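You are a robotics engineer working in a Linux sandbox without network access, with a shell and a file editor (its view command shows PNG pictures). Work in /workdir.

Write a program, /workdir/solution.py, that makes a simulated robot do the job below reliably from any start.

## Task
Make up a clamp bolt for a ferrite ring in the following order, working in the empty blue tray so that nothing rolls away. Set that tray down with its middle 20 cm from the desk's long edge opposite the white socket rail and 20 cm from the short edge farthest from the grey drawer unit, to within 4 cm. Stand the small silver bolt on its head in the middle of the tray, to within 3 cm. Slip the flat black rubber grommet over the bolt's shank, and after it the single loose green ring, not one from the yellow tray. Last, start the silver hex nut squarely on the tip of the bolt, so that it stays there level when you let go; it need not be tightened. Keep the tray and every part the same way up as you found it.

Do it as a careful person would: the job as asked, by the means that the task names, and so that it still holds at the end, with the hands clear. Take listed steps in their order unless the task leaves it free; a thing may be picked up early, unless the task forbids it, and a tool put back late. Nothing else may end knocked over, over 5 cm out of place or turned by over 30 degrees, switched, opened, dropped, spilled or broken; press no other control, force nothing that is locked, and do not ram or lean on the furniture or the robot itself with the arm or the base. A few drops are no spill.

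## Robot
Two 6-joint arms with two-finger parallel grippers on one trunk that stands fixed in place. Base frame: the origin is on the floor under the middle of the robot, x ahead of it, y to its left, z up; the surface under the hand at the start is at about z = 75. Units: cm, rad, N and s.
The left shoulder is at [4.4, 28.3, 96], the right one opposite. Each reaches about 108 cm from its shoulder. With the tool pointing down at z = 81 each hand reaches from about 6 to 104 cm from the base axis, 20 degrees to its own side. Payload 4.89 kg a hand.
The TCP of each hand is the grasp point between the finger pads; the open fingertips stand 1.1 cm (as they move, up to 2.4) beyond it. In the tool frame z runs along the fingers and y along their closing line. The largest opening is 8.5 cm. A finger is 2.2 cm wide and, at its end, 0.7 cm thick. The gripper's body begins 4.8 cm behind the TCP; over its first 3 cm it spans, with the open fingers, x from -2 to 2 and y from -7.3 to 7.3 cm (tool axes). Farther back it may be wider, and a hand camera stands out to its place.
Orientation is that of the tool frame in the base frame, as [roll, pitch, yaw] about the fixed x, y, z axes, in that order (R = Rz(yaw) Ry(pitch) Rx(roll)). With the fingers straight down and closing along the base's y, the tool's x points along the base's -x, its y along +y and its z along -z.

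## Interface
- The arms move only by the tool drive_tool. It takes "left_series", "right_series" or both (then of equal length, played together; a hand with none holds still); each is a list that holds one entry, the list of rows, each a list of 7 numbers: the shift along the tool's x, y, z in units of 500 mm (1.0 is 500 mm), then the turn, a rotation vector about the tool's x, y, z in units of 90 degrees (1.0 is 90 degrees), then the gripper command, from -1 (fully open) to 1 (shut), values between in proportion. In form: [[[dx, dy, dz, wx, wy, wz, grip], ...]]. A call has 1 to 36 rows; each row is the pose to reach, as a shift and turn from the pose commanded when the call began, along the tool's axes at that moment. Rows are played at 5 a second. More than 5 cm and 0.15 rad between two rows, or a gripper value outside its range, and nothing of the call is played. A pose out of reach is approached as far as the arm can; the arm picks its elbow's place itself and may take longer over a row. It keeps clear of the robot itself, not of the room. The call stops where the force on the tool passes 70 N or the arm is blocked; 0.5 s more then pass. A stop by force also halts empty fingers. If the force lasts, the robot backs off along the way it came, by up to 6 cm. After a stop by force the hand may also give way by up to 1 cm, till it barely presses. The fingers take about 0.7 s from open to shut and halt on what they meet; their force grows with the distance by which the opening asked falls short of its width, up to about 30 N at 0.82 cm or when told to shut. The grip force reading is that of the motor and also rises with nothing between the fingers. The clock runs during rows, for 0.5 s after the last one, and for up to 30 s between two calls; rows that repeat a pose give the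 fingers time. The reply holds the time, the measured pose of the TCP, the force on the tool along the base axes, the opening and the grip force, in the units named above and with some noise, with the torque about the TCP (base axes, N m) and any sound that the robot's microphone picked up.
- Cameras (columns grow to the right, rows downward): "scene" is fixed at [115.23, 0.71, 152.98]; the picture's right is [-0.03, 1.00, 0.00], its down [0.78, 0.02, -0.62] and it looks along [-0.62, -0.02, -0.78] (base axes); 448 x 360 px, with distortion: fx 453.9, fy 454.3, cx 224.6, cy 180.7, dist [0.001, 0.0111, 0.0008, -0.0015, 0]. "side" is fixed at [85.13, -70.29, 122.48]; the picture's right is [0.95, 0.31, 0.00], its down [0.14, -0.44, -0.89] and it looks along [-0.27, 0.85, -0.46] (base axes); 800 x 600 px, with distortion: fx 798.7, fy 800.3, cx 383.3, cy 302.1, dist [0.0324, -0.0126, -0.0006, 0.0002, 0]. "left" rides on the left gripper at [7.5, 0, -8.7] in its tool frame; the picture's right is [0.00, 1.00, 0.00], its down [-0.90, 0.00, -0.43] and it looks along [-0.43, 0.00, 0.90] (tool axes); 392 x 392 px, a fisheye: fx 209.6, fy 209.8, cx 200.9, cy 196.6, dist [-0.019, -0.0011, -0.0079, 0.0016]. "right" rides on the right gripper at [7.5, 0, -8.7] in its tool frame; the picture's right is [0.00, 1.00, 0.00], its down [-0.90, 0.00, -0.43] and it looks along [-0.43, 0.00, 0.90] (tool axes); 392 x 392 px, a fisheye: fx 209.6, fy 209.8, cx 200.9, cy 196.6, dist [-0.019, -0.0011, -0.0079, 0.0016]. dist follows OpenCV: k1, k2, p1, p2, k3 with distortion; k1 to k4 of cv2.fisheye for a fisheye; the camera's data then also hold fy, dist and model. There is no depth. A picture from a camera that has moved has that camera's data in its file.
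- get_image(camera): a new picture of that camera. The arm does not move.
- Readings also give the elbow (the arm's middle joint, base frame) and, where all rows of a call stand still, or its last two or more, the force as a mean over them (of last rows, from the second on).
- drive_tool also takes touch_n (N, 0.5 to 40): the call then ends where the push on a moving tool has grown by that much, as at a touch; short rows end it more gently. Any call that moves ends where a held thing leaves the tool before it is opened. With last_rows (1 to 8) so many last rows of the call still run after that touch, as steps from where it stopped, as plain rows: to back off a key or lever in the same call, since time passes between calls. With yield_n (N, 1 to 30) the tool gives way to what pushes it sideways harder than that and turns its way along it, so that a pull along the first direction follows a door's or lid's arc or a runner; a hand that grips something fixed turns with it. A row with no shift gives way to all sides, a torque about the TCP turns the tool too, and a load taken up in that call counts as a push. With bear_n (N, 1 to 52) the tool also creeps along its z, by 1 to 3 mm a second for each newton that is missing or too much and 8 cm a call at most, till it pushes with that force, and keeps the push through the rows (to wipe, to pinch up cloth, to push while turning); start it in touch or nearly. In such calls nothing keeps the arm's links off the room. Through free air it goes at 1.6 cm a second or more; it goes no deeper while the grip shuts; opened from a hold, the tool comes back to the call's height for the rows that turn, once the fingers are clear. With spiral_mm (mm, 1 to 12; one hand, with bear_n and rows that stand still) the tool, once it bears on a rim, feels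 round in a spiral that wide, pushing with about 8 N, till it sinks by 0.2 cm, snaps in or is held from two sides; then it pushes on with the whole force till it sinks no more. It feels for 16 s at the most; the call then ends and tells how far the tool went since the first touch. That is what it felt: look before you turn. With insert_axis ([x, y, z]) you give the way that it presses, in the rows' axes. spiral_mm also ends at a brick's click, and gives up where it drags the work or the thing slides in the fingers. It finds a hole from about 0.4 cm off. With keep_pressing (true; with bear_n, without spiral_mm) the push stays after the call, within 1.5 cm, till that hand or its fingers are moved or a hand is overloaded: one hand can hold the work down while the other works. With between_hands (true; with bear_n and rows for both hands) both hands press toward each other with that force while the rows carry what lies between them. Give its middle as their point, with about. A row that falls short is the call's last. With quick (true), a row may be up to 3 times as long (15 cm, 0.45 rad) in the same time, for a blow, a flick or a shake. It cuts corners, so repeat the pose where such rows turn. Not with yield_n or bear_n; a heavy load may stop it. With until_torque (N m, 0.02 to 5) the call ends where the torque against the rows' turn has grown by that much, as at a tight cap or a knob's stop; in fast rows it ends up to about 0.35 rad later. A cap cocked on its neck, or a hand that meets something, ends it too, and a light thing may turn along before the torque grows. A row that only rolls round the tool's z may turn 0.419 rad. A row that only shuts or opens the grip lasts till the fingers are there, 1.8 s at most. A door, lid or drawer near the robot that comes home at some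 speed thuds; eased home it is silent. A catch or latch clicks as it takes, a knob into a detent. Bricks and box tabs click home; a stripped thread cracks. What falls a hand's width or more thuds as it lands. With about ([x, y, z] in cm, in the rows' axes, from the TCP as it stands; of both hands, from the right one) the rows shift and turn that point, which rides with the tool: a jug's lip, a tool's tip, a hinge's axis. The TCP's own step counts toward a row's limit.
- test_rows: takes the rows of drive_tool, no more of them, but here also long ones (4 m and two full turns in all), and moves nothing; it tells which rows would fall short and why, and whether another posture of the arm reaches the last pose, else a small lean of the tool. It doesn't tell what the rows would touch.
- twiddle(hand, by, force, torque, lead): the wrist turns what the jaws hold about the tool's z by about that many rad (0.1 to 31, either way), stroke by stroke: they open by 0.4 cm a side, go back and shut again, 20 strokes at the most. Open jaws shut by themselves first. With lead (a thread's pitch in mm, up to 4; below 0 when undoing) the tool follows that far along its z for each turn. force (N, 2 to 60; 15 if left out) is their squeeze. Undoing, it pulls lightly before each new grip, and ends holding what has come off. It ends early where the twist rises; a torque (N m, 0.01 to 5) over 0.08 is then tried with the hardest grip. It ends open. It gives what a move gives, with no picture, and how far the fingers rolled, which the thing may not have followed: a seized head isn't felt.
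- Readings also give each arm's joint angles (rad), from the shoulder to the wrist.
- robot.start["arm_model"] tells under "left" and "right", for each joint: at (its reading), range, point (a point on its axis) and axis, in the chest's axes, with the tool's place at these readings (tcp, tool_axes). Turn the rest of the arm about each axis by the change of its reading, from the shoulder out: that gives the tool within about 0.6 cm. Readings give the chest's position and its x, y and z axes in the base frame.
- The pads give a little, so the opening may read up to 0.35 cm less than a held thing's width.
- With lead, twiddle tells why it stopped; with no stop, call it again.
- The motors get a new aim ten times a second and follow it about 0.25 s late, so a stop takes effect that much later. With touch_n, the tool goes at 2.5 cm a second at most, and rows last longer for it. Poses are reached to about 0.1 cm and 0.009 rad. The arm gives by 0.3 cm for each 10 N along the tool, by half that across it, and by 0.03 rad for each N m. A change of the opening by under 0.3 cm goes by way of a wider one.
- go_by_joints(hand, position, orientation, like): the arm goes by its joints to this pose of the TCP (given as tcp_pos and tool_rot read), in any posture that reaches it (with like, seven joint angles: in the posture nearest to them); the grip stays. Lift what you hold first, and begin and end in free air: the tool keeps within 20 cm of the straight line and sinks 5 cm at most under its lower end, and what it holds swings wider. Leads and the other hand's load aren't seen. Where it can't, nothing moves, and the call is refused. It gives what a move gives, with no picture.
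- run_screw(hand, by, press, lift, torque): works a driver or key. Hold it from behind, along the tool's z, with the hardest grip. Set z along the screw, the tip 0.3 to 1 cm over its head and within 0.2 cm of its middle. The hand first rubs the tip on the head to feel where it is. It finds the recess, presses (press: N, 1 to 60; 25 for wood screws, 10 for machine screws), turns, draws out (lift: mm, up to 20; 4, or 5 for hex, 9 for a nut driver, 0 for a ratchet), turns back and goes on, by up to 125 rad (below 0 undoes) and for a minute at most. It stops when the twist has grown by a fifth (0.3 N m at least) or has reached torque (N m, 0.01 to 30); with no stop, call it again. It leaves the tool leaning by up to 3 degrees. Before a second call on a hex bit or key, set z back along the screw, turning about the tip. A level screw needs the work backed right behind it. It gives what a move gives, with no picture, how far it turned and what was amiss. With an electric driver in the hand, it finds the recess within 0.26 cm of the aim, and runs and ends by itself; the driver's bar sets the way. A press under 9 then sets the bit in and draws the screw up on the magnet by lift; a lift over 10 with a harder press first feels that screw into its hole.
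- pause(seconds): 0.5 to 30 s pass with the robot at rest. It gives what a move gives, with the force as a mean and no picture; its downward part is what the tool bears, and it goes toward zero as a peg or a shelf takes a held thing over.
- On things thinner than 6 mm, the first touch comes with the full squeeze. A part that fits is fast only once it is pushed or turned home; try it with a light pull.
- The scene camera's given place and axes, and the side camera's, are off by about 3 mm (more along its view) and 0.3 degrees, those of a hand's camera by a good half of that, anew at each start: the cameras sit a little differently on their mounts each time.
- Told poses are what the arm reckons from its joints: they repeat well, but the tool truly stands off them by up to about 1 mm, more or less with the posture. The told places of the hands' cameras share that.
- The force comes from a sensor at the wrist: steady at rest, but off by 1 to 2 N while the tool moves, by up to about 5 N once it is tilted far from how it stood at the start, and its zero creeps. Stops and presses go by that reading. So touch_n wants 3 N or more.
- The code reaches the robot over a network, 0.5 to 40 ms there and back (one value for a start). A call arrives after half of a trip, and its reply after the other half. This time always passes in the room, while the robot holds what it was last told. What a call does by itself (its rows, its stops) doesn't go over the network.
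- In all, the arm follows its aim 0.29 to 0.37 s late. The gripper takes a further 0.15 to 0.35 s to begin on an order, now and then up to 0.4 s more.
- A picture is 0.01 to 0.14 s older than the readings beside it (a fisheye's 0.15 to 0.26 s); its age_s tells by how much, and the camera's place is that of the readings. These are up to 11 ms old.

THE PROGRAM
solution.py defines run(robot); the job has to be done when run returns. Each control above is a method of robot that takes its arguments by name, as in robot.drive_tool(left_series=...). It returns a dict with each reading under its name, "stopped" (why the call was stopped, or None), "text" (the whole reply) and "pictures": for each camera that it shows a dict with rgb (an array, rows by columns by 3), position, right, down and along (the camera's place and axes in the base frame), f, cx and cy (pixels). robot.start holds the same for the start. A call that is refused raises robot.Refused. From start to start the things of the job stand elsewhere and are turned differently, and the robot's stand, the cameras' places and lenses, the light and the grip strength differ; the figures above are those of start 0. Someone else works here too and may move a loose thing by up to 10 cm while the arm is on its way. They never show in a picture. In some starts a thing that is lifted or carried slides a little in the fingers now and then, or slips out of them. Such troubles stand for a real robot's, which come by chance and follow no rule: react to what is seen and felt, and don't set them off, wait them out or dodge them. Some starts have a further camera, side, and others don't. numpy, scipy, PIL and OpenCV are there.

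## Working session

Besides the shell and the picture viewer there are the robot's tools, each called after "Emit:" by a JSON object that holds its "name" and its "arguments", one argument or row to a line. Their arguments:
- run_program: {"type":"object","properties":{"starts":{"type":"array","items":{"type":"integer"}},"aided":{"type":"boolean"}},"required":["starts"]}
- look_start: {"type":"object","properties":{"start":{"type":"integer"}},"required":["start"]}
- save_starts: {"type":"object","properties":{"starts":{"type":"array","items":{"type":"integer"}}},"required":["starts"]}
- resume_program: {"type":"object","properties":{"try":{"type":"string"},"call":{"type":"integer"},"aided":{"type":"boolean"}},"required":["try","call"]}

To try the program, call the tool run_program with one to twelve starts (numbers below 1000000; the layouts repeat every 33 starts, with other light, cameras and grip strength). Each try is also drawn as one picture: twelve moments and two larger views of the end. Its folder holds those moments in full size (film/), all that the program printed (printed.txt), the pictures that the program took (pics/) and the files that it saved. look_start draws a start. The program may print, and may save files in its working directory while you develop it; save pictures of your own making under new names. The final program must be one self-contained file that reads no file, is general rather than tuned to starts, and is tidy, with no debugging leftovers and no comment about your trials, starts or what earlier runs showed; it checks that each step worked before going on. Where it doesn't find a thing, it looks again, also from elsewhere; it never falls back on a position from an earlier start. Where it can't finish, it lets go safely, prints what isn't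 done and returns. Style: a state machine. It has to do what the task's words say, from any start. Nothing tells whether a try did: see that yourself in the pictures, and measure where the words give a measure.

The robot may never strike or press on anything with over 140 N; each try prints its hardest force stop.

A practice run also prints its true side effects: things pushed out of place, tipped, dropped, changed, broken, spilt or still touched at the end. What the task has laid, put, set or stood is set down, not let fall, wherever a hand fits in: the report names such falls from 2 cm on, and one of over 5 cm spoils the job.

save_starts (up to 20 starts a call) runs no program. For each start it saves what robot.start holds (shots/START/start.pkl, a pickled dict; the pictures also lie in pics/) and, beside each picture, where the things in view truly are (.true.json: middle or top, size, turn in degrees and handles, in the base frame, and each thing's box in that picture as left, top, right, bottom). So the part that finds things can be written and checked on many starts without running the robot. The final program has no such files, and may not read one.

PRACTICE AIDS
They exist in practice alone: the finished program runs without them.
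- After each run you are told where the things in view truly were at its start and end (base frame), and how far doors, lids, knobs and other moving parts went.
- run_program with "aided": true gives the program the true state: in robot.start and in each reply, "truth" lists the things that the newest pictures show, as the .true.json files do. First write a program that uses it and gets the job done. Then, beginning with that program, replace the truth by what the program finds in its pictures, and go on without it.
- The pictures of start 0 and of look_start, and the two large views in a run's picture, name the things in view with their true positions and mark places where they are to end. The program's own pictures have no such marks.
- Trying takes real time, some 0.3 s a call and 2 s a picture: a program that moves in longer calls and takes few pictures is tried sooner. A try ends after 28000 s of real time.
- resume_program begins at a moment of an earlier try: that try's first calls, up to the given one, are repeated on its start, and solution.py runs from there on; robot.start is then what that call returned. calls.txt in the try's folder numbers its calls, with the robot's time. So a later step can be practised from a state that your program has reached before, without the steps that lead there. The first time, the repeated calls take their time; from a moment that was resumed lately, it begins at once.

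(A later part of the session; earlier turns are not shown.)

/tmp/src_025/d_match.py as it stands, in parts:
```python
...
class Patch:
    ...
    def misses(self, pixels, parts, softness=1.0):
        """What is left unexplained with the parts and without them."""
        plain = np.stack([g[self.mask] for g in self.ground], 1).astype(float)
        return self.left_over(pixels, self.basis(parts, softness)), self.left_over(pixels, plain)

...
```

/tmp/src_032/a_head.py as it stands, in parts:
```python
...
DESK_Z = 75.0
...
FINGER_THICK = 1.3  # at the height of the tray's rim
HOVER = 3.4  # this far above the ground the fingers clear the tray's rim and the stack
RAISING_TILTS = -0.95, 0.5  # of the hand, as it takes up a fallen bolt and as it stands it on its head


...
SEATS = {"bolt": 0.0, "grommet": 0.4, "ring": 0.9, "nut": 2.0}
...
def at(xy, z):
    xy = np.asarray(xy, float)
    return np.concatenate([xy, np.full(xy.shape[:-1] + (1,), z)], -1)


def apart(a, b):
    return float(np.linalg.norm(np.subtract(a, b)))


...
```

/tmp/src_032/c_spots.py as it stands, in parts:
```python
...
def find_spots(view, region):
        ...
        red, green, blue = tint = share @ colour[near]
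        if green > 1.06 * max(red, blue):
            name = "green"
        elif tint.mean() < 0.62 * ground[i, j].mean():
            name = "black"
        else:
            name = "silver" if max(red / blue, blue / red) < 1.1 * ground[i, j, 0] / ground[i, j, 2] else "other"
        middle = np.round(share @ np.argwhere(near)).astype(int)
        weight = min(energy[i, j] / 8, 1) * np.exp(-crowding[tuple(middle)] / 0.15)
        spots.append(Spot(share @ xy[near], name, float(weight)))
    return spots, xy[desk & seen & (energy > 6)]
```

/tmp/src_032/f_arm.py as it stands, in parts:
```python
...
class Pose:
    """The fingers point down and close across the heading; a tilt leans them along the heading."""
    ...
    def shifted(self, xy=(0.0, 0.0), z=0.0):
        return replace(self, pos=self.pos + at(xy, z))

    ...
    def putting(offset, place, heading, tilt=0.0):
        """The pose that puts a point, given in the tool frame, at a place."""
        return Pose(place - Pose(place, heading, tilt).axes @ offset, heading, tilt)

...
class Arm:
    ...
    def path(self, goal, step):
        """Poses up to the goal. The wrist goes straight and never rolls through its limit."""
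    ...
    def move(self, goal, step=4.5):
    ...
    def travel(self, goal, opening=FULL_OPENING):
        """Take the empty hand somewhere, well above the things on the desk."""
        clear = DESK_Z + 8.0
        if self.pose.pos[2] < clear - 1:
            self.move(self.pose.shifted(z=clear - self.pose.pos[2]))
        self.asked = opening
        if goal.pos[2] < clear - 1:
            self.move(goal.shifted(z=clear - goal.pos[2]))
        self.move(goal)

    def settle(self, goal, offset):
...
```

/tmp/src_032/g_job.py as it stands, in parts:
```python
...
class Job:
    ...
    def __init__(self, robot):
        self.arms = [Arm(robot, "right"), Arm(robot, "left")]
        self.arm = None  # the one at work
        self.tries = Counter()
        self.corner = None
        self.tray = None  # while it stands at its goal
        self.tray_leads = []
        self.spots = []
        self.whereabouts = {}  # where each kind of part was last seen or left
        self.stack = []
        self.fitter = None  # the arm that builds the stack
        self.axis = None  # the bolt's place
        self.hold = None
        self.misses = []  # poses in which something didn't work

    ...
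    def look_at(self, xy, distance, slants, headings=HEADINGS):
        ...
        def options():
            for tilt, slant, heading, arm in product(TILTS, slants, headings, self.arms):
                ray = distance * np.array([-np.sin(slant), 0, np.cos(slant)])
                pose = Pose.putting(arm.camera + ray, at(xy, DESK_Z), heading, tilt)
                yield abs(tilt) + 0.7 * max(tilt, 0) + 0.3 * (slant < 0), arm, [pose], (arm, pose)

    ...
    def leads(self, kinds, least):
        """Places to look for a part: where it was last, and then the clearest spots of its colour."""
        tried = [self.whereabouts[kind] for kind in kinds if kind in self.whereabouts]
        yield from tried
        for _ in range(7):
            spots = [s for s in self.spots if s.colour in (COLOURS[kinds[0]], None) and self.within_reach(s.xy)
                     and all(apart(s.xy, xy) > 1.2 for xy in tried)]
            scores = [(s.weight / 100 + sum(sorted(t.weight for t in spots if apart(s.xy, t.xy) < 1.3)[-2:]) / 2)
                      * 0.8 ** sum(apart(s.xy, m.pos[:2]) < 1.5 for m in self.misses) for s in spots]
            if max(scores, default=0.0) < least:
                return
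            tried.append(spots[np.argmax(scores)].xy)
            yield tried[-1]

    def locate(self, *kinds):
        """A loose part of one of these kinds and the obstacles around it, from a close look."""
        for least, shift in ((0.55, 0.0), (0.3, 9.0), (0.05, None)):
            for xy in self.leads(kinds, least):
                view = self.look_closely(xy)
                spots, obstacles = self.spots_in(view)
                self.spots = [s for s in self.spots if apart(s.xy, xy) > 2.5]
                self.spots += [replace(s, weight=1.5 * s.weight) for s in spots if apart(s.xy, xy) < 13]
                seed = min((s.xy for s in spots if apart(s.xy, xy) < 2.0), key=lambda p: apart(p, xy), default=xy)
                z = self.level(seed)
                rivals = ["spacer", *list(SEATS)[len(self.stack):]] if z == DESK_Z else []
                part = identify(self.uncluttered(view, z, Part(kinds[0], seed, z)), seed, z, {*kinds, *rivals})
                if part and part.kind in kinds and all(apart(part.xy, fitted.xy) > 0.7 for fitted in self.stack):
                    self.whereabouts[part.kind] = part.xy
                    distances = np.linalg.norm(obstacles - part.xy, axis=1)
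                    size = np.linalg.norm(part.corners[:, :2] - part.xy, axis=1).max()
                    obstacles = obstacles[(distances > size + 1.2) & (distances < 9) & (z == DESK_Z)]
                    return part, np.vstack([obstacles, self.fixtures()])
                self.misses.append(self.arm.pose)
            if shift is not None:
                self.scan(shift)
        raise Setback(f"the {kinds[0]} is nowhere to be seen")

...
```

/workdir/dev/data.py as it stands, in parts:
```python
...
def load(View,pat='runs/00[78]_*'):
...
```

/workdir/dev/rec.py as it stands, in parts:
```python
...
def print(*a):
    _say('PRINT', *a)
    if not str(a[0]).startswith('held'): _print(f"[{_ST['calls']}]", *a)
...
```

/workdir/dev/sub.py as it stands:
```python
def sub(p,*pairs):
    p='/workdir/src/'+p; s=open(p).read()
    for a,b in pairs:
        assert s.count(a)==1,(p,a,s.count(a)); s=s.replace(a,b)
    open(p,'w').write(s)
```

```bash
cd /workdir && cat > dev/leadrank.py <<'E'
import pickle,numpy as np
D=pickle.load(open('dev/lead.pkl','rb'))
COL={'bolt':'silver','nut':'silver','grommet':'black','ring':'green'}
def ranks(weight,agg):
    out={}
    for run,sp,T in D:
        for k,c in COL.items():
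            if k not in T: continue
            s=[x for x in sp if x[2]==c and min(np.hypot(x[1][0]-4.4,x[1][1]-y) for y in(28.3,-28.3))<104]
            if not s: out[run[5:],k]=(99,0); continue
            xy=np.array([x[1] for x in s]); w=np.array([weight(*x[3:]) for x in s])
            d=np.linalg.norm(xy[:,None]-xy,axis=-1)
            sc=np.array([w[i]/100+agg(np.sort(w[d[i]<1.3])[::-1]) for i in range(len(s))])
            r=0; live=np.ones(len(s),bool); res=(99,0)
            while live.any():
                i=np.argmax(np.where(live,sc,-1)); r+=1
                if np.linalg.norm(xy[i]-T[k])<2.0: res=(r,round(sc[i],2)); break
                live&=d[i]>1.2
            out[run[5:],k]=res
    return out
def rep(name,o):
    print(name)
    for k in COL:
        v=[x for (r,kk),x in o.items() if kk==k]
        print('  ',k,'ranks',sorted(x[0] for x in v)[-8:],'low scores',sorted(x[1] for x in v)[:6])
if __name__=='__main__':
    rep('now',ranks(lambda e,c,d:min(e/8,1)*np.exp(-c/.15),lambda w:w[:2].sum()/2))
    for e0,e1 in ((3,8),(3,10),(3.5,8)):
      for cs in (.15,.3,.5):
        for n in (2,3):
            rep(f'{e0} {e1} {cs} {n}',ranks(lambda e,c,d:min((e-e0)/(e1-e0),1)*np.exp(-c/cs),lambda w:w[:n].sum()/n))
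    for run,sp,T in D:
        print(run[5:],[(round(x[3],1),round(x[4],2),x[2][0]) for x in sp if 'nut' in T and np.linalg.norm(x[1]-T['nut'])<1.3])
E
python dev/leadrank.py | sed 's/np.float64(\([0-9.]*\))/\1/g' | grep -v "grommet\|ring " | cut -c1-200
```

```text
now
   bolt ranks [2, 2, 2, 2, 2, 2, 3, 3] low scores [0.58, 0.83, 0.83, 0.85, 0.89, 0.97]
   nut ranks [2, 2, 2, 2, 3, 3, 4, 9] low scores [0.45, 0.47, 0.9, 0.92, 0.93, 0.98]
3 8 0.15 2
   bolt ranks [2, 2, 2, 2, 2, 2, 3, 3] low scores [0.58, 0.83, 0.83, 0.85, 0.89, 0.97]
   nut ranks [2, 2, 2, 2, 2, 2, 3, 3] low scores [0.45, 0.45, 0.9, 0.92, 0.93, 0.98]
3 8 0.15 3
   bolt ranks [2, 2, 2, 2, 2, 2, 3, 3] low scores [0.39, 0.65, 0.66, 0.68, 0.68, 0.75]
   nut ranks [2, 2, 2, 2, 3, 3, 3, 3] low scores [0.42, 0.44, 0.73, 0.76, 0.79, 0.81]
3 8 0.3 2
   bolt ranks [2, 2, 2, 2, 2, 2, 3, 3] low scores [0.76, 0.91, 0.91, 0.93, 0.95, 0.99]
   nut ranks [2, 2, 2, 2, 2, 2, 3, 3] low scores [0.67, 0.68, 0.95, 0.96, 0.97, 1.0]
3 8 0.3 3
   bolt ranks [2, 2, 2, 2, 2, 2, 3, 3] low scores [0.51, 0.66, 0.67, 0.68, 0.68, 0.87]
   nut ranks [2, 2, 2, 2, 3, 3, 3, 3] low scores [0.64, 0.65, 0.76, 0.77, 0.81, 0.83]
3 8 0.5 2
   bolt ranks [2, 2, 2, 2, 2, 2, 3, 3] low scores [0.85, 0.95, 0.95, 0.96, 0.97, 1.0]
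   nut ranks [2, 2, 2, 2, 2, 3, 3, 3] low scores [0.79, 0.8, 0.97, 0.98, 0.99, 1.0]
3 8 0.5 3
   bolt ranks [2, 2, 2, 2, 2, 2, 3, 3] low scores [0.57, 0.67, 0.67, 0.68, 0.68, 0.88]
   nut ranks [2, 2, 2, 3, 3, 3, 3, 3] low scores [0.74, 0.77, 0.77, 0.78, 0.82, 0.83]
3 10 0.15 2
   bolt ranks [2, 2, 2, 2, 2, 2, 3, 3] low scores [0.51, 0.75, 0.8, 0.83, 0.85, 0.97]
   nut ranks [2, 2, 2, 2, 2, 3, 3, 3] low scores [0.45, 0.45, 0.82, 0.92, 0.93, 0.94]
3 10 0.15 3
   bolt ranks [2, 2, 2, 2, 2, 2, 3, 3] low scores [0.34, 0.65, 0.66, 0.68, 0.68, 0.7]
   nut ranks [2, 2, 2, 2, 2, 2, 3, 3] low scores [0.4, 0.42, 0.7, 0.73, 0.74, 0.76]
3 10 0.3 2
   bolt ranks [2, 2, 2, 2, 2, 3, 3, 3] low scores [0.68, 0.83, 0.85, 0.91, 0.93, 0.98]
   nut ranks [2, 2, 2, 2, 2, 3, 3, 3] low scores [0.67, 0.68, 0.88, 0.94, 0.94, 0.95]
3 10 0.3 3
   bolt ranks [2, 2, 2, 2, 2, 2, 3, 3] low scores [0.45, 0.66, 0.67, 0.68, 0.68, 0.81]
   nut ranks [2, 2, 2, 2, 2, 2, 3, 3] low scores [0.59, 0.65, 0.72, 0.74, 0.77, 0.79]
3 10 0.5 2
   bolt ranks [2, 2, 2, 2, 2, 3, 3, 3] low scores [0.76, 0.87, 0.9, 0.95, 0.96, 0.98]
   nut ranks [2, 2, 2, 2, 3, 3, 3, 3] low scores [0.79, 0.8, 0.93, 0.94, 0.94, 0.95]
3 10 0.5 3
   bolt ranks [2, 2, 2, 2, 2, 2, 3, 3] low scores [0.51, 0.67, 0.67, 0.68, 0.68, 0.82]
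   nut ranks [2, 2, 2, 2, 2, 3, 3, 3] low scores [0.68, 0.74, 0.74, 0.78, 0.78, 0.79]
3.5 8 0.15 2
   bolt ranks [2, 2, 2, 2, 2, 2, 3, 3] low scores [0.58, 0.83, 0.83, 0.85, 0.89, 0.97]
   nut ranks [2, 2, 2, 2, 2, 2, 3, 3] low scores [0.45, 0.45, 0.9, 0.92, 0.93, 0.98]
3.5 8 0.15 3
   bolt ranks [2, 2, 2, 2, 2, 2, 3, 3] low scores [0.39, 0.65, 0.66, 0.68, 0.68, 0.75]
   nut ranks [2, 2, 2, 2, 3, 3, 3, 3] low scores [0.42, 0.44, 0.7, 0.74, 0.77, 0.81]
3.5 8 0.3 2
   bolt ranks [2, 2, 2, 2, 2, 2, 3, 3] low scores [0.76, 0.91, 0.91, 0.93, 0.95, 0.99]
   nut ranks [2, 2, 2, 2, 2, 2, 3, 3] low scores [0.67, 0.68, 0.95, 0.96, 0.97, 1.0]
3.5 8 0.3 3
   bolt ranks [2, 2, 2, 2, 2, 2, 3, 3] low scores [0.51, 0.66, 0.67, 0.68, 0.68, 0.87]
   nut ranks [2, 2, 2, 2, 3, 3, 3, 3] low scores [0.63, 0.65, 0.73, 0.74, 0.79, 0.81]
3.5 8 0.5 2
   bolt ranks [2, 2, 2, 2, 2, 2, 3, 3] low scores [0.85, 0.95, 0.95, 0.96, 0.97, 1.0]
   nut ranks [2, 2, 2, 2, 2, 3, 3, 3] low scores [0.79, 0.8, 0.97, 0.98, 0.99, 1.0]
3.5 8 0.5 3
   bolt ranks [2, 2, 2, 2, 2, 2, 3, 3] low scores [0.57, 0.67, 0.67, 0.68, 0.68, 0.87]
   nut ranks [2, 2, 2, 3, 3, 3, 3, 3] low scores [0.73, 0.74, 0.75, 0.78, 0.81, 0.81]
010_start0 [(8.8, 0.0, 's'), (7.9, 0.0, 's'), (6.1, -0.0, 's'), (12.3, 0.0, 's'), (13.4, 0.0, 's'), (6.1, 0.0, 's')]
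010_start30 [(12.0, 0.0, 's'), (11.9, 0.0, 's'), (11.1, 0.0, 's'), (5.1, 0.0, 's')]
012_start0 [(8.7, 0.0, 's'), (7.8, 0.0, 's'), (3.6, 0.0, 's'), (6.4, 0.0, 's'), (12.1, 0.0, 's'), (12.8, 0.0, 's'), (6.0, 0.0, 's')]
012_start12 [(12.9, 0.0, 's'), (6.8, 0.0, 's'), (8.7, 0.0, 's'), (12.5, 0.0, 's'), (13.7, 0.0, 's'), (5.9, -0.0, 's')]
012_start30 [(11.5, 0.0, 's'), (12.4, 0.0, 's'), (10.8, 0.0, 's'), (5.7, 0.0, 's')]
018_start1 [(4.5, -0.0, 's'), (20.7, 0.0, 's'), (19.9, 0.01, 's')]
018_start2 [(9.4, 0.0, 's'), (11.0, 0.0, 's'), (11.6, 0.0, 's'), (5.2, 0.0, 's')]
018_start3 [(5.9, 0.01, 's'), (11.4, 0.01, 's'), (16.8, 0.01, 's'), (21.0, 0.01, 's'), (11.9, 0.0, 's')]
018_start5 [(10.6, 0.0, 's'), (6.4, 0.0, 's'), (13.2, 0.0, 's')]
018_start6 [(8.0, 0.0, 's'), (6.3, 0.0, 's'), (9.1, 0.0, 's'), (11.4, 0.0, 's')]
018_start7 [(9.1, -0.0, 's'), (17.9, 0.0, 's'), (7.2, 0.0, 's'), (15.1, 0.0, 's')]
018_start8 [(11.4, 0.0, 's'), (10.5, 0.0, 's'), (10.2, 0.0, 's'), (10.4, 0.0, 's'), (13.2, 0.0, 's')]
018_start9 [(17.5, 0.0, 's'), (5.6, 0.0, 's'), (15.1, 0.0, 's')]
023_start1 [(5.5, 0.0, 's'), (22.2, 0.0, 's'), (17.9, 0.02, 's')]
023_start2 [(9.5, 0.0, 's'), (10.6, 0.0, 's'), (11.4, 0.0, 's'), (5.2, 0.0, 's')]
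025_start3 [(5.8, 0.02, 's'), (11.9, 0.01, 's'), (16.7, 0.01, 's'), (20.4, 0.01, 's'), (12.2, 0.0, 's')]
025_start5 [(10.8, 0.0, 's'), (5.7, 0.0, 's'), (13.4, 0.0, 's')]
025_start6 [(7.6, 0.0, 's'), (6.3, -0.0, 's'), (9.2, 0.0, 's'), (11.5, 0.0, 's')]
025_start7 [(8.9, 0.0, 's'), (19.2, 0.0, 's'), (7.4, 0.0, 's'), (15.3, 0.0, 's')]
025_start8 [(11.4, -0.0, 's'), (10.7, 0.0, 's'), (10.4, -0.0, 's'), (9.7, 0.0, 's'), (14.1, 0.0, 's')]
025_start9 [(18.6, 0.0, 's'), (5.4, 0.0, 's'), (14.6, 0.0, 's')]
026_start1 [(4.7, 0.0, 's'), (21.9, 0.0, 's'), (19.2, 0.03, 's')]
026_start2 [(9.6, 0.0, 's'), (10.3, 0.0, 's'), (12.4, 0.0, 's'), (5.7, 0.0, 's')]
026_start8 [(11.3, 0.0, 's'), (10.5, 0.0, 's'), (10.6, -0.0, 's'), (9.5, -0.0, 's'), (13.5, 0.0, 's')]
026_start9 [(18.5, 0.0, 's'), (5.4, -0.0, 's'), (14.8, 0.0, 's')]
032_start208 [(8.8, 0.02, 's'), (19.5, 0.02, 's'), (13.9, 0.07, 's')]
032_start211 [(11.5, 0.0, 's'), (12.4, 0.0, 's'), (13.1, 0.0, 's'), (13.6, -0.0, 's'), (12.4, 0.0, 's')]
032_start214 [(9.1, 0.0, 's'), (3.7, -0.0, 's'), (13.9, 0.0, 's'), (8.3, -0.0, 's')]
032_start216 [(5.1, -0.0, 's'), (7.6, 0.0, 's'), (11.2, -0.0, 's'), (14.6, 0.0, 's'), (6.5, 0.0, 's')]
032_start217 [(11.2, 0.0, 's'), (7.0, 0.0, 's'), (4.4, 0.0, 's'), (11.6, 0.0, 's'), (12.8, 0.0, 's'), (14.1, 0.0, 's'), (6.2, 0.0, 's'), (4.3, 0.0, 's')]
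032_start218 [(11.6, 0.13, 's'), (6.8, 0.09, 's'), (10.5, 0.12, 's'), (5.7, 0.11, 's')]
032_start219 [(13.4, 0.0, 's'), (7.0, -0.0, 's'), (9.1, 0.0, 's'), (5.3, -0.0, 's')]
032_start220 [(16.9, 0.19, 's'), (12.7, 0.12, 's'), (14.7, 0.12, 's'), (16.4, 0.2, 's'), (17.3, 0.17, 's'), (11.6, 0.16, 's')]
032_start221 [(10.2, -0.0, 's'), (19.1, 0.0, 's'), (17.8, 0.0, 's'), (21.4, 0.0, 's')]
032_start222 [(10.4, 0.0, 's'), (10.9, 0.0, 's'), (16.2, -0.0, 's'), (17.5, 0.0, 's'), (11.2, 0.0, 's'), (12.9, 0.0, 's'), (12.5, 0.0, 's')]
```

```bash
cd /workdir && sed -n 20,60p runs/032_start222/trace.txt | cut -c1-260; grep -h "SLIDE\|slipped" runs/02[67]*/trace.txt runs/032*/trace.txt runs/027*/printed.txt | cut -c1-150
```

```text
[62 161s] SLIDE bolt [-0.67 -5.3   3.05] tilt 0 w 0.0
[62 161s] STOP stopped in row 22 (left hand): the held thing left the tool; the commanded pose is now the measured one .02, 137.79] left joints allow a turn about the tool's z of: [5.585, -0.524] chest position: [0.01, 0.02, 96.0] chest axes: [[1.0, -0.0001, -
[62 161s] PRINT STAND_BOLT: the load slipped out of the fingers
[64 165s] let_go () -> INSPECT b(85.2,11.9,76.0) g(86.7,18.1,75.2) n(78.2,-13.3,75.2) r(69.8,20.0,75.5) t(66.9,-3.1,76.1)
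[66 168s] inspect () -> STAND_BOLT b(85.2,11.9,76.0) g(86.7,18.1,75.2) n(78.2,-13.3,75.2) r(69.8,20.0,75.5) t(66.9,-3.1,76.1)
[68 173s]   #19 locate/look_closely/look_at spacer(80.75,9.77) m0.42
[70 176s]   #20 locate/look_closely/look_at nut(85.34,11.69) m0.64
[70 176s]   #20 locate/look_closely/look_at bolt(85.05,11.75) m0.94
[70 176s]   #20 locate/look_closely/look_at fallen bolt(85.55,10.92) m0.85
[70 176s] locate ('bolt', 'fallen bolt') bolt [85.05 11.75] m0.93
[73 181s]   #21 stand_bolt/pick/measure bolt(85.06,11.86) m0.92
[75 190s] lower left 0.01 at [85.05 11.8  77.43] F[-0.2, -0.6, 1.5] h-0.87 t0.00
[78 199s] close True w0.56 gf32.9
[78 199s] pick bolt left h5.41 t0.00 al0.0 turns1 -> [85.1 11.9] b(85.1,11.9,76.0) g(86.7,18.1,75.2) n(78.2,-13.3,75.2) r(69.8,20.0,75.5) t(66.9,-3.1,76.1)
[81 214s] lower left 0.07 at [67.06 -3.24 78.3 ] F[0.4, 0.3, 1.5] h-0.52 t-0.00
[83 218s] stand_bolt () -> INSPECT b(67.2,-3.3,76.2) g(86.7,18.1,75.2) n(78.2,-13.3,75.2) r(69.8,20.0,75.5) t(66.9,-3.1,76.1)
[92 238s]   #24 inspect/find_stack/opposite_views bolt(67.11,-3.35) m0.91
[92 238s]   #24 inspect/find_stack/opposite_views bolt(67.11,-3.35) grommet(67.13,-3.36) m0.78
[92 238s]   #24 inspect/find_stack/opposite_views bolt(67.12,-3.24) m0.82
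[92 238s]   #24 inspect/find_stack/opposite_views bolt(67.17,-3.26) grommet(67.04,-3.19) m0.85
[92 238s] read_stack b[ 0.09 -0.08]m0.82 par [0.01 0.11] axis [67.02 -3.21] bias [0. 0. 0.]
[92 238s] inspect () -> ADD_GROMMET b(67.2,-3.3,76.2) g(86.7,18.1,75.2) n(78.2,-13.3,75.2) r(69.8,20.0,75.5) t(66.9,-3.1,76.1)
[96 251s]   #25 locate/look_closely/look_at grommet(86.59,17.93) m0.86
[96 251s]   #25 locate/look_closely/look_at nut(86.36,17.83) m0.74
[96 251s]   #25 locate/look_closely/look_at spacer(86.68,17.83) m0.70
[96 251s] locate ('grommet',) grommet [86.59 17.93] m0.85
[99 254s]   #26 mount/pick/measure grommet(86.59,17.91) m0.91
[101 263s] lower left 0.05 at [86.57 17.86 77.43] F[-0.3, -0.3, 1.0] h-0.00 t0.00
[104 271s] close True w1.56 gf35.1
[104 271s] pick grommet left h0.00 t0.00 al0.0 turns1 -> [86.59 17.93] b(67.2,-3.3,76.2) g(86.6,17.9,75.3,T2) n(78.2,-13.3,75.2) r(69.8,20.0,75.5) t(66.9,-3.1,76.1)
[106 279s] SLIDE grommet [-3.96  3.02  1.82] tilt 90 w 1.0
[106 279s] STOP stopped in row 25 (left hand): the held thing left the tool; the commanded pose is now the measured one w: [0.12, -37.07, 137.79] left joints allow a turn about the tool's z of: [3.491, -2.443] chest position: [-0.01, 0.01, 96.0] chest axes: [[
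[106 279s] PRINT ADD_GROMMET: the load slipped out of the fingers
[108 283s] let_go () -> INSPECT b(67.2,-3.3,76.2) g(70.9,2.2,76.1,T90) n(78.2,-13.3,75.2) r(69.8,20.0,75.5) t(66.9,-3.1,76.1)
[116 304s]   #29 inspect/find_stack/opposite_views bolt(67.08,-3.31) m0.84
[116 304s]   #29 inspect/find_stack/opposite_views bolt(67.10,-3.35) grommet(66.99,-3.32) m0.85
[116 304s]   #29 inspect/find_stack/opposite_views bolt(67.11,-3.31) m0.94
[116 304s]   #29 inspect/find_stack/opposite_views bolt(67.11,-3.32) grommet(67.15,-3.34) m0.82
[116 304s] read_stack b[ 0.05 -0.08]m0.84 par [ 0.04 -0.  ] axis [67.04 -3.23] bias [-0.01 -0.05 -0.  ]
[116 304s] inspect () -> ADD_GROMMET b(67.2,-3.3,76.2) g(70.9,2.2,76.1,T90) n(78.2,-13.3,75.2) r(69.8,20.0,75.5) t(66.9,-3.1,76.1)
[141 358s] scan (0.0,)
[48 108s] SLIDE tray [-4.37  4.52  3.  ] tilt 0 w 0.0
[48 108s] PRINT SET_TRAY: the load slipped out of the fingers
[53 112s] PRINT SET_TRAY: the load slipped out of the fingers
[93 217s] SLIDE bolt [-2.94  4.32  3.26] tilt 0 w 0.0
[93 217s] PRINT STAND_BOLT: the load slipped out of the fingers
[37 95s] SLIDE tray [-0.02  0.05  1.36] tilt 3 w 0.2
[62 161s] SLIDE bolt [-0.67 -5.3   3.05] tilt 0 w 0.0
[62 161s] PRINT STAND_BOLT: the load slipped out of the fingers
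[106 279s] SLIDE grommet [-3.96  3.02  1.82] tilt 90 w 1.0
[106 279s] PRINT ADD_GROMMET: the load slipped out of the fingers
ADD_GROMMET: the load slipped out of the fingers
ADD_GROMMET: the load slipped out of the fingers
SET_TRAY: the load slipped out of the fingers
SET_TRAY: the load slipped out of the fingers
```

```bash
cd /workdir && cat dev/sub.py && python - <<'E'
import sys; sys.path.insert(0,'dev')
from sub import sub
sub('a_head.py',
("""HOVER = 3.4  # this far above the ground the fingers clear the tray's rim and the stack
""","""HOVER = 3.4  # this far above the ground the fingers clear the tray's rim and the stack
CLEAR_Z = DESK_Z + 8.0  # with the TCP this high the open fingers clear the equipment within reach
"""))
sub('f_arm.py',
("""        clear = DESK_Z + 8.0
        if self.pose.pos[2] < clear - 1:
            self.move(self.pose.shifted(z=clear - self.pose.pos[2]))
        self.asked = opening
        if goal.pos[2] < clear - 1:
            self.move(goal.shifted(z=clear - goal.pos[2]))
        self.move(goal)
""","""        if self.pose.pos[2] < CLEAR_Z - 0.3:
            self.move(self.pose.shifted(z=CLEAR_Z + 1 - self.pose.pos[2]))
        self.asked = opening
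        if goal.pos[2] < CLEAR_Z - 0.3:
            self.move(goal.shifted(z=CLEAR_Z + 1 - goal.pos[2]))
        self.move(goal)
"""))
sub('c_spots.py',
("min(energy[i, j] / 8, 1) * np.exp(-crowding[tuple(middle)] / 0.15)","min((energy[i, j] - 3) / 7, 1) * np.exp(-crowding[tuple(middle)] / 0.3)"))
sub('g_job.py',
("""                ray = distance * np.array([-np.sin(slant), 0, np.cos(slant)])
                pose = Pose.putting(arm.camera + ray, at(xy, DESK_Z), heading, tilt)
""","""                ray = np.array([-np.sin(slant), 0, np.cos(slant)])
                pose = Pose.putting(arm.camera + distance * ray, at(xy, DESK_Z), heading, tilt)
                ray = pose.axes @ ray  # the hand draws back along it if it would be too low
                pose = replace(pose, pos=pose.pos + ray / ray[2] * max(CLEAR_Z - pose.pos[2], 0))
"""),
("""                      * 0.8 ** sum(apart(s.xy, m.pos[:2]) < 1.5 for m in self.misses) for s in spots]""",
"""                      * 0.7 ** sum(apart(s.xy, xy) < 1.5 for xy in self.dead_ends[kinds[0]]) for s in spots]"""),
("""                self.misses.append(self.arm.pose)
            if shift is not None:""","""                self.misses.append(self.arm.pose)
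                self.dead_ends[kinds[0]].append(xy)
            if shift is not None:"""),
("""        self.stack = []
        self.fitter = None""","""        self.dead_ends = {kind: [] for kind in SEATS}  # where each was looked for in vain
        self.stack = []
        self.fitter = None"""))
E
./build.sh dev
```

```text
def sub(p,*pairs):
    p='/workdir/src/'+p; s=open(p).read()
    for a,b in pairs:
        assert s.count(a)==1,(p,a,s.count(a)); s=s.replace(a,b)
    open(p,'w').write(s)
1461 solution.py
```

Emit:
{"name": "run_program", "arguments": {
  "starts": [218,223,224,225,226,227,228,229,230],
  "aided": true
}}

```text
start 218: the program ran to its end; ended at 754 s after 290 calls; force stops 0; side effects: none; picture: runs/033_start218/film.png
truly, at the start (base frame, cm): blue board tray middle [86.6, 30.9, 76.1], turned 63.0 degrees; desk top top [120.2, 21.2, 75.0], turned -135.0 degrees; M6 bolt middle [63.3, 10.4, 76.0], turned 95.0 degrees; blue board tray top [86.6, 30.9, 75.2], turned 63.0 degrees; rubber grommet middle [96.0, 20.2, 75.2], turned 135.0 degrees; green ferrite ring middle [76.9, 5.7, 75.5], turned -99.0 degrees; M6 nut middle [88.9, -29.9, 75.2], turned -83.0 degrees; green plug middle [83.6, -35.4, 75.3], turned -98.0 degrees; brass spacer middle [83.8, -9.5, 75.5], turned -135.0 degrees; transformer wire middle [85.6, -39.5, 75.3]; transformer wire middle [85.9, -39.4, 75.3]; driver dust cap middle [88.3, -37.3, 75.8], turned -43.0 degrees; gate transformer board middle [83.8, -44.4, 76.4], turned 40.0 degrees; driver board middle [90.9, -35.0, 76.0], turned 47.0 degrees
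truly, at the end (base frame, cm): blue board tray middle [63.3, -6.5, 76.1], turned 3.0 degrees; desk top top [120.2, 21.2, 75.0], turned -135.0 degrees; M6 bolt middle [63.7, -6.8, 76.2], turned 85.0 degrees; blue board tray top [63.3, -6.5, 75.2], turned 3.0 degrees; rubber grommet middle [63.7, -6.8, 75.9], turned 159.0 degrees; green ferrite ring middle [63.8, -6.7, 76.6], turned -99.0 degrees; M6 nut middle [63.7, -6.8, 77.5], turned 0.0 degrees
truly, parts that move: bench supply voltage knob turns from 0 (shut) to 270 (open) degrees: 0 at the start, 0 to 0 on the way, 0 at the end; bench supply current limit knob turns from 0 (shut) to 270 (open) degrees: 135 at the start, 135 to 135 on the way, 135 at the end; bench supply power button slides from 0 (shut) to 2 (open) mm: -0 at the start, -0 to -0 on the way, -0 at the end; yellow-ringed fibre plug's bayonet sleeve turns from 90 (shut) to 0 (open) degrees: 0 at the start, 0 to 0 on the way, 0 at the end
b(63.7,-6.8,76.2) g(63.7,-6.8,75.9) n(63.7,-6.8,77.5) r(63.8,-6.7,76.6) t(63.3,-6.5,76.1) calls 290 pics 57 cpu 45

start 223: the program ran to its end; ended at 623 s after 231 calls; force stops 0; side effects: none; picture: runs/033_start223/film.png
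truly, at the start (base frame, cm): blue board tray middle [101.8, 37.5, 76.1], turned 1.0 degrees; M6 bolt middle [67.2, 6.1, 76.0], turned 172.0 degrees; blue board tray top [101.8, 37.5, 75.2], turned 1.0 degrees; rubber grommet middle [71.8, 5.9, 75.2], turned 73.0 degrees; green ferrite ring middle [92.8, -14.4, 75.5], turned 117.0 degrees; M6 nut middle [55.9, -18.1, 75.2], turned -60.0 degrees; green plug middle [83.6, -35.4, 75.3], turned -98.0 degrees; transformer wire middle [85.6, -39.5, 75.3]; transformer wire middle [85.9, -39.5, 75.3]
truly, at the end (base frame, cm): blue board tray middle [63.3, -6.9, 76.1], turned -18.0 degrees; desk top top [120.2, 21.2, 75.0], turned -135.0 degrees; M6 bolt middle [63.3, -6.9, 76.2], turned 170.0 degrees; blue board tray top [63.3, -6.9, 75.2], turned -18.0 degrees; rubber grommet middle [63.3, -6.9, 75.9], turned 35.0 degrees; green ferrite ring middle [63.3, -6.9, 76.6], turned -102.0 degrees; M6 nut middle [63.3, -7.0, 77.5], turned 20.0 degrees
truly, parts that move: bench supply voltage knob turns from 0 (shut) to 270 (open) degrees: 0 at the start, 0 to 0 on the way, 0 at the end; bench supply current limit knob turns from 0 (shut) to 270 (open) degrees: 135 at the start, 135 to 135 on the way, 135 at the end; bench supply power button slides from 0 (shut) to 2 (open) mm: -0 at the start, -0 to -0 on the way, -0 at the end; yellow-ringed fibre plug's bayonet sleeve turns from 90 (shut) to 0 (open) degrees: 0 at the start, 0 to 0 on the way, 0 at the end; kit tester function knob turns from 0 (shut) to 270 (open) degrees: 0 at the start, 0 to 0 on the way, 0 at the end
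b(63.3,-6.9,76.2) g(63.3,-6.9,75.9) n(63.3,-7.0,77.5) r(63.3,-6.9,76.6) t(63.3,-6.9,76.1) calls 231 pics 43 cpu 36

start 224: the program ran to its end; ended at 706 s after 273 calls; force stops 0; side effects: none; picture: runs/033_start224/film.png
truly, at the start (base frame, cm): blue board tray middle [63.5, 12.2, 76.1], turned 46.0 degrees; desk top top [116.7, 17.7, 75.0], turned -135.0 degrees; M6 bolt middle [76.3, 3.6, 76.0], turned -128.0 degrees; blue board tray top [63.5, 12.2, 75.2], turned 46.0 degrees; rubber grommet middle [89.2, 1.5, 75.2], turned -102.0 degrees; green ferrite ring middle [86.3, -16.7, 75.5], turned -3.0 degrees; M6 nut middle [84.2, -34.6, 75.2], turned -95.0 degrees; green plug middle [80.0, -38.9, 75.3], turned -98.0 degrees; gate transformer board middle [80.3, -47.9, 76.4], turned 40.0 degrees; transformer wire middle [82.1, -43.1, 75.3]; transformer wire middle [82.3, -43.0, 75.3]; driver dust cap middle [84.7, -40.8, 75.8], turned -43.0 degrees; blue plug middle [79.7, -52.3, 76.0], turned -131.0 degrees; driver board middle [87.3, -38.5, 76.0], turned 47.0 degrees; pulse rate knob middle [82.9, -53.4, 76.2], turned to 0.0 degrees (shut 0.0, open 270.0); pulse width knob middle [84.1, -54.6, 76.2], turned to 0.0 degrees (shut 0.0, open 270.0)
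truly, at the end (base frame, cm): blue board tray middle [60.4, -10.5, 76.1], turned -4.0 degrees; desk top top [116.7, 17.7, 75.0], turned -135.0 degrees; M6 bolt middle [60.1, -10.6, 76.2], turned -131.0 degrees; blue board tray top [60.4, -10.5, 75.2], turned -4.0 degrees; rubber grommet middle [60.1, -10.6, 75.9], turned -132.0 degrees; green ferrite ring middle [60.3, -10.5, 76.6], turned -3.0 degrees; M6 nut middle [60.1, -10.6, 77.5], turned 140.0 degrees; blue plug middle [79.7, -52.3, 76.0], turned -131.0 degrees; gate transformer board middle [80.3, -47.9, 76.4], turned 40.0 degrees; pulse rate knob middle [82.9, -53.4, 76.2], turned to 0.0 degrees (shut 0.0, open 270.0); green plug middle [80.0, -38.9, 75.3], turned -98.0 degrees; transformer wire middle [82.1, -43.1, 75.3]; transformer wire middle [82.3, -43.0, 75.3]; pulse width knob middle [84.1, -54.6, 76.2], turned to 0.0 degrees (shut 0.0, open 270.0)
truly, parts that move: pulse rate knob turns from 0 (shut) to 270 (open) degrees: 0 at the start, 0 to 0 on the way, 0 at the end; pulse width knob turns from 0 (shut) to 270 (open) degrees: 0 at the start, 0 to 0 on the way, 0 at the end; bench supply voltage knob turns from 0 (shut) to 270 (open) degrees: 0 at the start, 0 to 0 on the way, 0 at the end; bench supply current limit knob turns from 0 (shut) to 270 (open) degrees: 135 at the start, 135 to 135 on the way, 135 at the end; bench supply power button slides from 0 (shut) to 2 (open) mm: -0 at the start, -0 to -0 on the way, -0 at the end; kit tester function knob turns from 0 (shut) to 270 (open) degrees: 0 at the start, 0 to 0 on the way, 0 at the end; yellow-ringed fibre plug's bayonet sleeve turns from 90 (shut) to 0 (open) degrees: 0 at the start, 0 to 0 on the way, 0 at the end
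b(60.1,-10.6,76.2) g(60.1,-10.6,75.9) n(60.1,-10.6,77.5) r(60.3,-10.5,76.6) t(60.4,-10.5,76.1) calls 273 pics 55 cpu 44

start 225: the program ran to its end; ended at 988 s after 381 calls; force stops 0; side effects: none; picture: runs/033_start225/film.png
truly, at the start (base frame, cm): blue board tray middle [70.8, -0.4, 76.1], turned -42.0 degrees; M6 bolt middle [86.4, -16.4, 76.0], turned -128.0 degrees; blue board tray top [70.8, -0.4, 75.2], turned -42.0 degrees; rubber grommet middle [75.3, 28.6, 75.2], turned 52.0 degrees; green ferrite ring middle [84.9, -9.8, 75.5], turned -12.0 degrees; M6 nut middle [58.5, -19.9, 75.2], turned -74.0 degrees; green plug middle [83.6, -35.4, 75.3], turned -98.0 degrees; transformer wire middle [85.6, -39.5, 75.3]; transformer wire middle [85.9, -39.5, 75.3]; driver dust cap middle [88.3, -37.3, 75.8], turned -43.0 degrees; gate transformer board middle [83.8, -44.4, 76.4], turned 40.0 degrees; driver board middle [90.8, -35.0, 76.0], turned 47.0 degrees; brass spacer middle [87.8, -5.6, 75.5], turned -135.0 degrees; 4A gate lead plug middle [95.1, -31.8, 75.3], turned -155.0 degrees; 3A gate lead plug middle [96.4, -32.3, 75.3], turned -178.0 degrees; power bridge board middle [95.4, -40.6, 77.8], turned 45.0 degrees
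truly, at the end (base frame, cm): blue board tray middle [63.2, -6.4, 76.1], turned 27.0 degrees; M6 bolt middle [62.8, -6.5, 76.2], turned -52.0 degrees; blue board tray top [63.2, -6.4, 75.2], turned 27.0 degrees; rubber grommet middle [62.7, -6.4, 75.9], turned 92.0 degrees; green ferrite ring middle [62.9, -6.5, 76.6], turned -41.0 degrees; M6 nut middle [62.8, -6.5, 77.5], turned -20.0 degrees; blue plug middle [83.3, -48.8, 76.0], turned -131.0 degrees
truly, parts that move: bench supply voltage knob turns from 0 (shut) to 270 (open) degrees: 0 at the start, 0 to 0 on the way, 0 at the end; bench supply current limit knob turns from 0 (shut) to 270 (open) degrees: 135 at the start, 135 to 135 on the way, 135 at the end; bench supply power button slides from 0 (shut) to 2 (open) mm: -0 at the start, -0 to -0 on the way, -0 at the end; kit tester function knob turns from 0 (shut) to 270 (open) degrees: 0 at the start, 0 to 0 on the way, 0 at the end
[75] SET_TRAY: the load slipped out of the fingers
SLIDE [217 555s] SLIDE grommet [-2.86  0.43  2.39] tilt 0 w 0.99
[217] ADD_GROMMET: the load slipped out of the fingers
b(62.8,-6.5,76.2) g(62.7,-6.4,75.9) n(62.8,-6.5,77.5) r(62.9,-6.5,76.6) t(63.2,-6.4,76.1) calls 381 pics 83 cpu 63

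start 226: the program ran to its end; ended at 556 s after 213 calls; force stops 0; side effects: none; picture: runs/033_start226/film.png
truly, at the start (base frame, cm): blue board tray middle [81.9, 25.4, 76.1], turned 165.0 degrees; desk top top [120.2, 21.2, 75.0], turned -135.0 degrees; M6 bolt middle [90.9, 8.1, 76.0], turned -99.0 degrees; blue board tray top [81.9, 25.4, 75.2], turned 165.0 degrees; rubber grommet middle [79.3, -0.1, 75.2], turned -50.0 degrees; green ferrite ring middle [61.9, 8.2, 75.5], turned 103.0 degrees; M6 nut middle [80.3, -32.6, 75.2], turned -45.0 degrees; green plug middle [83.6, -35.4, 75.3], turned -98.0 degrees; gate transformer board middle [83.8, -44.4, 76.4], turned 40.0 degrees; transformer wire middle [85.6, -39.5, 75.3]; transformer wire middle [85.9, -39.4, 75.3]; blue plug middle [83.3, -48.8, 76.0], turned -131.0 degrees; driver dust cap middle [88.3, -37.3, 75.8], turned -43.0 degrees; driver board middle [90.9, -35.0, 76.0], turned 47.0 degrees; pulse rate knob middle [86.5, -49.9, 76.2], turned to 0.0 degrees (shut 0.0, open 270.0); pulse width knob middle [87.6, -51.0, 76.2], turned to 0.0 degrees (shut 0.0, open 270.0)
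truly, at the end (base frame, cm): blue board tray middle [63.4, -6.8, 76.1], turned 146.0 degrees; desk top top [120.2, 21.2, 75.0], turned -135.0 degrees; M6 bolt middle [63.4, -6.7, 76.2], turned -83.0 degrees; blue board tray top [63.4, -6.8, 75.2], turned 146.0 degrees; rubber grommet middle [63.4, -6.7, 75.9], turned -11.0 degrees; green ferrite ring middle [63.5, -6.7, 76.6], turned 93.0 degrees; M6 nut middle [63.4, -6.7, 77.5], turned 20.0 degrees; blue plug middle [83.3, -48.8, 76.0], turned -131.0 degrees
truly, parts that move: pulse rate knob turns from 0 (shut) to 270 (open) degrees: 0 at the start, 0 to 0 on the way, 0 at the end; pulse width knob turns from 0 (shut) to 270 (open) degrees: 0 at the start, 0 to 0 on the way, 0 at the end; bench supply voltage knob turns from 0 (shut) to 270 (open) degrees: 0 at the start, 0 to 0 on the way, 0 at the end; bench supply current limit knob turns from 0 (shut) to 270 (open) degrees: 135 at the start, 135 to 135 on the way, 135 at the end; bench supply power button slides from 0 (shut) to 2 (open) mm: -0 at the start, -0 to -0 on the way, -0 at the end; kit tester function knob turns from 0 (shut) to 270 (open) degrees: 0 at the start, 0 to 0 on the way, 0 at the end; yellow-ringed fibre plug's bayonet sleeve turns from 90 (shut) to 0 (open) degrees: 0 at the start, 0 to 0 on the way, 0 at the end
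b(63.4,-6.7,76.2) g(63.4,-6.7,75.9) n(63.4,-6.7,77.5) r(63.5,-6.7,76.6) t(63.4,-6.8,76.1) calls 213 pics 40 cpu 34

start 227: the program ran to its end; ended at 612 s after 225 calls; force stops 0; side effects: none; picture: runs/033_start227/film.png
truly, at the start (base frame, cm): blue board tray middle [67.8, 10.3, 76.1], turned 48.0 degrees; desk top top [123.7, 24.8, 75.0], turned -135.0 degrees; M6 bolt middle [87.3, -21.4, 76.0], turned 68.0 degrees; blue board tray top [67.8, 10.3, 75.2], turned 48.0 degrees; rubber grommet middle [90.2, -11.4, 75.2], turned 110.0 degrees; green ferrite ring middle [81.9, -26.7, 75.5], turned -106.0 degrees; M6 nut middle [56.6, -13.6, 75.2], turned 169.0 degrees; green plug middle [87.1, -31.9, 75.3], turned -98.0 degrees; gate transformer board middle [87.4, -40.8, 76.4], turned 40.0 degrees; transformer wire middle [89.1, -36.0, 75.3]; transformer wire middle [89.4, -35.9, 75.3]; driver dust cap middle [91.8, -33.8, 75.8], turned -43.0 degrees; driver board middle [94.4, -31.5, 76.0], turned 47.0 degrees; red pulse box middle [93.1, -45.6, 76.1], turned 45.0 degrees; power bridge board middle [98.9, -37.0, 77.8], turned 45.0 degrees; brass spacer middle [85.6, -7.7, 75.5], turned -135.0 degrees
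truly, at the end (base frame, cm): blue board tray middle [66.5, -3.1, 76.1], turned -2.0 degrees; desk top top [123.7, 24.8, 75.0], turned -135.0 degrees; M6 bolt middle [66.7, -3.3, 76.2], turned 72.0 degrees; blue board tray top [66.5, -3.1, 75.2], turned -2.0 degrees; rubber grommet middle [66.7, -3.2, 75.9], turned 108.0 degrees; green ferrite ring middle [66.7, -3.2, 76.6], turned -86.0 degrees; M6 nut middle [66.6, -3.3, 77.5], turned -100.0 degrees
truly, parts that move: bench supply voltage knob turns from 0 (shut) to 270 (open) degrees: 0 at the start, 0 to 0 on the way, 0 at the end; bench supply current limit knob turns from 0 (shut) to 270 (open) degrees: 135 at the start, 135 to 135 on the way, 135 at the end; bench supply power button slides from 0 (shut) to 2 (open) mm: -0 at the start, -0 to -0 on the way, -0 at the end
b(66.7,-3.3,76.2) g(66.7,-3.2,75.9) n(66.6,-3.3,77.5) r(66.7,-3.2,76.6) t(66.5,-3.1,76.1) calls 225 pics 43 cpu 36

start 228: the program ran to its end; ended at 887 s after 333 calls; force stops 0; side effects: none; picture: runs/033_start228/film.png
truly, at the start (base frame, cm): blue board tray middle [88.8, 26.7, 76.1], turned 166.0 degrees; M6 bolt middle [82.0, 13.9, 76.0], turned -96.0 degrees; blue board tray top [88.8, 26.7, 75.2], turned 166.0 degrees; rubber grommet middle [80.2, 3.3, 75.2], turned 7.0 degrees; green ferrite ring middle [94.8, -6.6, 75.5], turned -143.0 degrees; M6 nut middle [76.4, -32.2, 75.2], turned -176.0 degrees; green plug middle [83.6, -35.4, 75.3], turned -98.0 degrees; brass spacer middle [84.4, -9.0, 75.5], turned -135.0 degrees; driver dust cap middle [88.3, -37.3, 75.8], turned -43.0 degrees; transformer wire middle [85.6, -39.5, 75.3]; transformer wire middle [85.9, -39.5, 75.3]; driver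 board middle [90.8, -35.0, 76.0], turned 47.0 degrees; gate transformer board middle [83.8, -44.4, 76.4], turned 40.0 degrees; 4A gate lead plug middle [95.1, -31.8, 75.3], turned -155.0 degrees; 3A gate lead plug middle [96.4, -32.3, 75.3], turned -178.0 degrees; power bridge board middle [95.4, -40.6, 77.8], turned 45.0 degrees
truly, at the end (base frame, cm): blue board tray middle [63.4, -6.2, 76.1], turned 146.0 degrees; desk top top [120.2, 21.2, 75.0], turned -135.0 degrees; M6 bolt middle [63.0, -5.8, 76.2], turned -115.0 degrees; blue board tray top [63.4, -6.2, 75.2], turned 146.0 degrees; rubber grommet middle [63.0, -5.8, 75.9], turned -5.0 degrees; green ferrite ring middle [63.0, -5.8, 76.6], turned -164.0 degrees; M6 nut middle [63.0, -5.8, 77.5], turned -180.0 degrees; blue plug middle [83.3, -48.8, 76.0], turned -131.0 degrees
truly, parts that move: bench supply voltage knob turns from 0 (shut) to 270 (open) degrees: 0 at the start, 0 to 0 on the way, 0 at the end; bench supply current limit knob turns from 0 (shut) to 270 (open) degrees: 135 at the start, 135 to 135 on the way, 135 at the end; kit tester function knob turns from 0 (shut) to 270 (open) degrees: 0 at the start, 0 to 0 on the way, 0 at the end; bench supply power button slides from 0 (shut) to 2 (open) mm: -0 at the start, -0 to -0 on the way, -0 at the end; pulse width knob turns from 0 (shut) to 270 (open) degrees: 0 at the start, 0 to 0 on the way, 0 at the end; pulse rate knob turns from 0 (shut) to 270 (open) degrees: 0 at the start, 0 to 0 on the way, 0 at the end
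[111] ADD_GROMMET: the grommet did not come down onto its seat
b(63.0,-5.8,76.2) g(63.0,-5.8,75.9) n(63.0,-5.8,77.5) r(63.0,-5.8,76.6) t(63.4,-6.2,76.1) calls 333 pics 63 cpu 49

start 229: the program ran to its end; ended at 680 s after 262 calls; force stops 0; side effects: none; picture: runs/033_start229/film.png
truly, at the start (base frame, cm): blue board tray middle [85.8, 26.9, 76.1], turned -139.0 degrees; desk top top [120.2, 21.2, 75.0], turned -135.0 degrees; M6 bolt middle [77.6, -21.1, 76.0], turned -28.0 degrees; blue board tray top [85.8, 26.9, 75.2], turned -139.0 degrees; rubber grommet middle [76.6, 9.0, 75.2], turned -107.0 degrees; green ferrite ring middle [88.4, -30.1, 75.5], turned 135.0 degrees; M6 nut middle [94.3, -20.7, 75.2], turned -2.0 degrees; gate transformer board middle [83.8, -44.4, 76.4], turned 40.0 degrees; green plug middle [83.6, -35.4, 75.3], turned -98.0 degrees; blue plug middle [83.3, -48.8, 76.0], turned -131.0 degrees; transformer wire middle [85.6, -39.5, 75.3]; transformer wire middle [85.9, -39.4, 75.3]; driver dust cap middle [88.3, -37.3, 75.8], turned -43.0 degrees; red pulse box middle [89.5, -49.1, 76.1], turned 45.0 degrees; driver board middle [90.9, -35.0, 76.0], turned 47.0 degrees; supply lead plug middle [98.0, 3.2, 75.3], turned -135.0 degrees
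truly, at the end (base frame, cm): blue board tray middle [63.3, -6.8, 76.1], turned -157.0 degrees; desk top top [120.2, 21.2, 75.0], turned -135.0 degrees; M6 bolt middle [63.5, -6.7, 76.2], turned -2.0 degrees; blue board tray top [63.3, -6.8, 75.2], turned -157.0 degrees; rubber grommet middle [63.5, -6.8, 75.9], turned -143.0 degrees; green ferrite ring middle [63.6, -6.7, 76.6], turned -156.0 degrees; M6 nut middle [63.6, -6.7, 77.5], turned 80.0 degrees; blue plug middle [83.3, -48.8, 76.0], turned -131.0 degrees; yellow plug middle [83.4, -48.9, 75.3], turned 48.0 degrees
truly, parts that move: bench supply voltage knob turns from 0 (shut) to 270 (open) degrees: 0 at the start, 0 to 0 on the way, 0 at the end; bench supply current limit knob turns from 0 (shut) to 270 (open) degrees: 135 at the start, 135 to 135 on the way, 135 at the end; kit tester function knob turns from 0 (shut) to 270 (open) degrees: 0 at the start, 0 to 0 on the way, 0 at the end; bench supply power button slides from 0 (shut) to 2 (open) mm: -0 at the start, -0 to -0 on the way, -0 at the end; yellow-ringed fibre plug's bayonet sleeve turns from 90 (shut) to 0 (open) degrees: 0 at the start, 0 to 0 on the way, 0 at the end
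SLIDE [39 95s] SLIDE tray [-5.    2.9   2.83] tilt 0 w 0.0
[39] SET_TRAY: the load slipped out of the fingers
b(63.5,-6.7,76.2) g(63.5,-6.8,75.9) n(63.6,-6.7,77.5) r(63.6,-6.7,76.6) t(63.3,-6.8,76.1) calls 262 pics 50 cpu 43

start 230: the program ran to its end; ended at 577 s after 214 calls; force stops 0; side effects: none; picture: runs/033_start230/film.png
truly, at the start (base frame, cm): blue board tray middle [85.2, 21.3, 76.1], turned -62.0 degrees; desk top top [120.2, 14.1, 75.0], turned -135.0 degrees; M6 bolt middle [86.3, 0.7, 76.0], turned 124.0 degrees; blue board tray top [85.2, 21.3, 75.2], turned -62.0 degrees; rubber grommet middle [79.2, -3.5, 75.2], turned -84.0 degrees; green ferrite ring middle [70.6, -3.7, 75.5], turned 67.0 degrees; M6 nut middle [72.0, -25.5, 75.2], turned -112.0 degrees; brass spacer middle [83.7, -16.8, 75.5], turned -135.0 degrees
truly, at the end (base frame, cm): blue board tray middle [63.4, -14.3, 76.1], turned -42.0 degrees; desk top top [120.2, 14.1, 75.0], turned -135.0 degrees; M6 bolt middle [63.4, -14.2, 76.2], turned 121.0 degrees; blue board tray top [63.4, -14.3, 75.2], turned -42.0 degrees; rubber grommet middle [63.5, -14.2, 75.9], turned -118.0 degrees; green ferrite ring middle [63.4, -14.2, 76.6], turned 37.0 degrees; M6 nut middle [63.5, -14.2, 77.5], turned -50.0 degrees; blue plug middle [83.3, -55.9, 76.0], turned -131.0 degrees; gate transformer board middle [83.8, -51.4, 76.4], turned 40.0 degrees
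truly, parts that move: bench supply voltage knob turns from 0 (shut) to 270 (open) degrees: 0 at the start, 0 to 0 on the way, 0 at the end; bench supply current limit knob turns from 0 (shut) to 270 (open) degrees: 135 at the start, 135 to 135 on the way, 135 at the end; bench supply power button slides from 0 (shut) to 2 (open) mm: -0 at the start, -0 to -0 on the way, -0 at the end; kit tester function knob turns from 0 (shut) to 270 (open) degrees: 0 at the start, 0 to 0 on the way, 0 at the end; pulse rate knob turns from 0 (shut) to 270 (open) degrees: 0 at the start, 0 to 0 on the way, 0 at the end; pulse width knob turns from 0 (shut) to 270 (open) degrees: 0 at the start, 0 to 0 on the way, 0 at the end
b(63.4,-14.2,76.2) g(63.5,-14.2,75.9) n(63.5,-14.2,77.5) r(63.4,-14.2,76.6) t(63.4,-14.3,76.1) calls 214 pics 39 cpu 34
```

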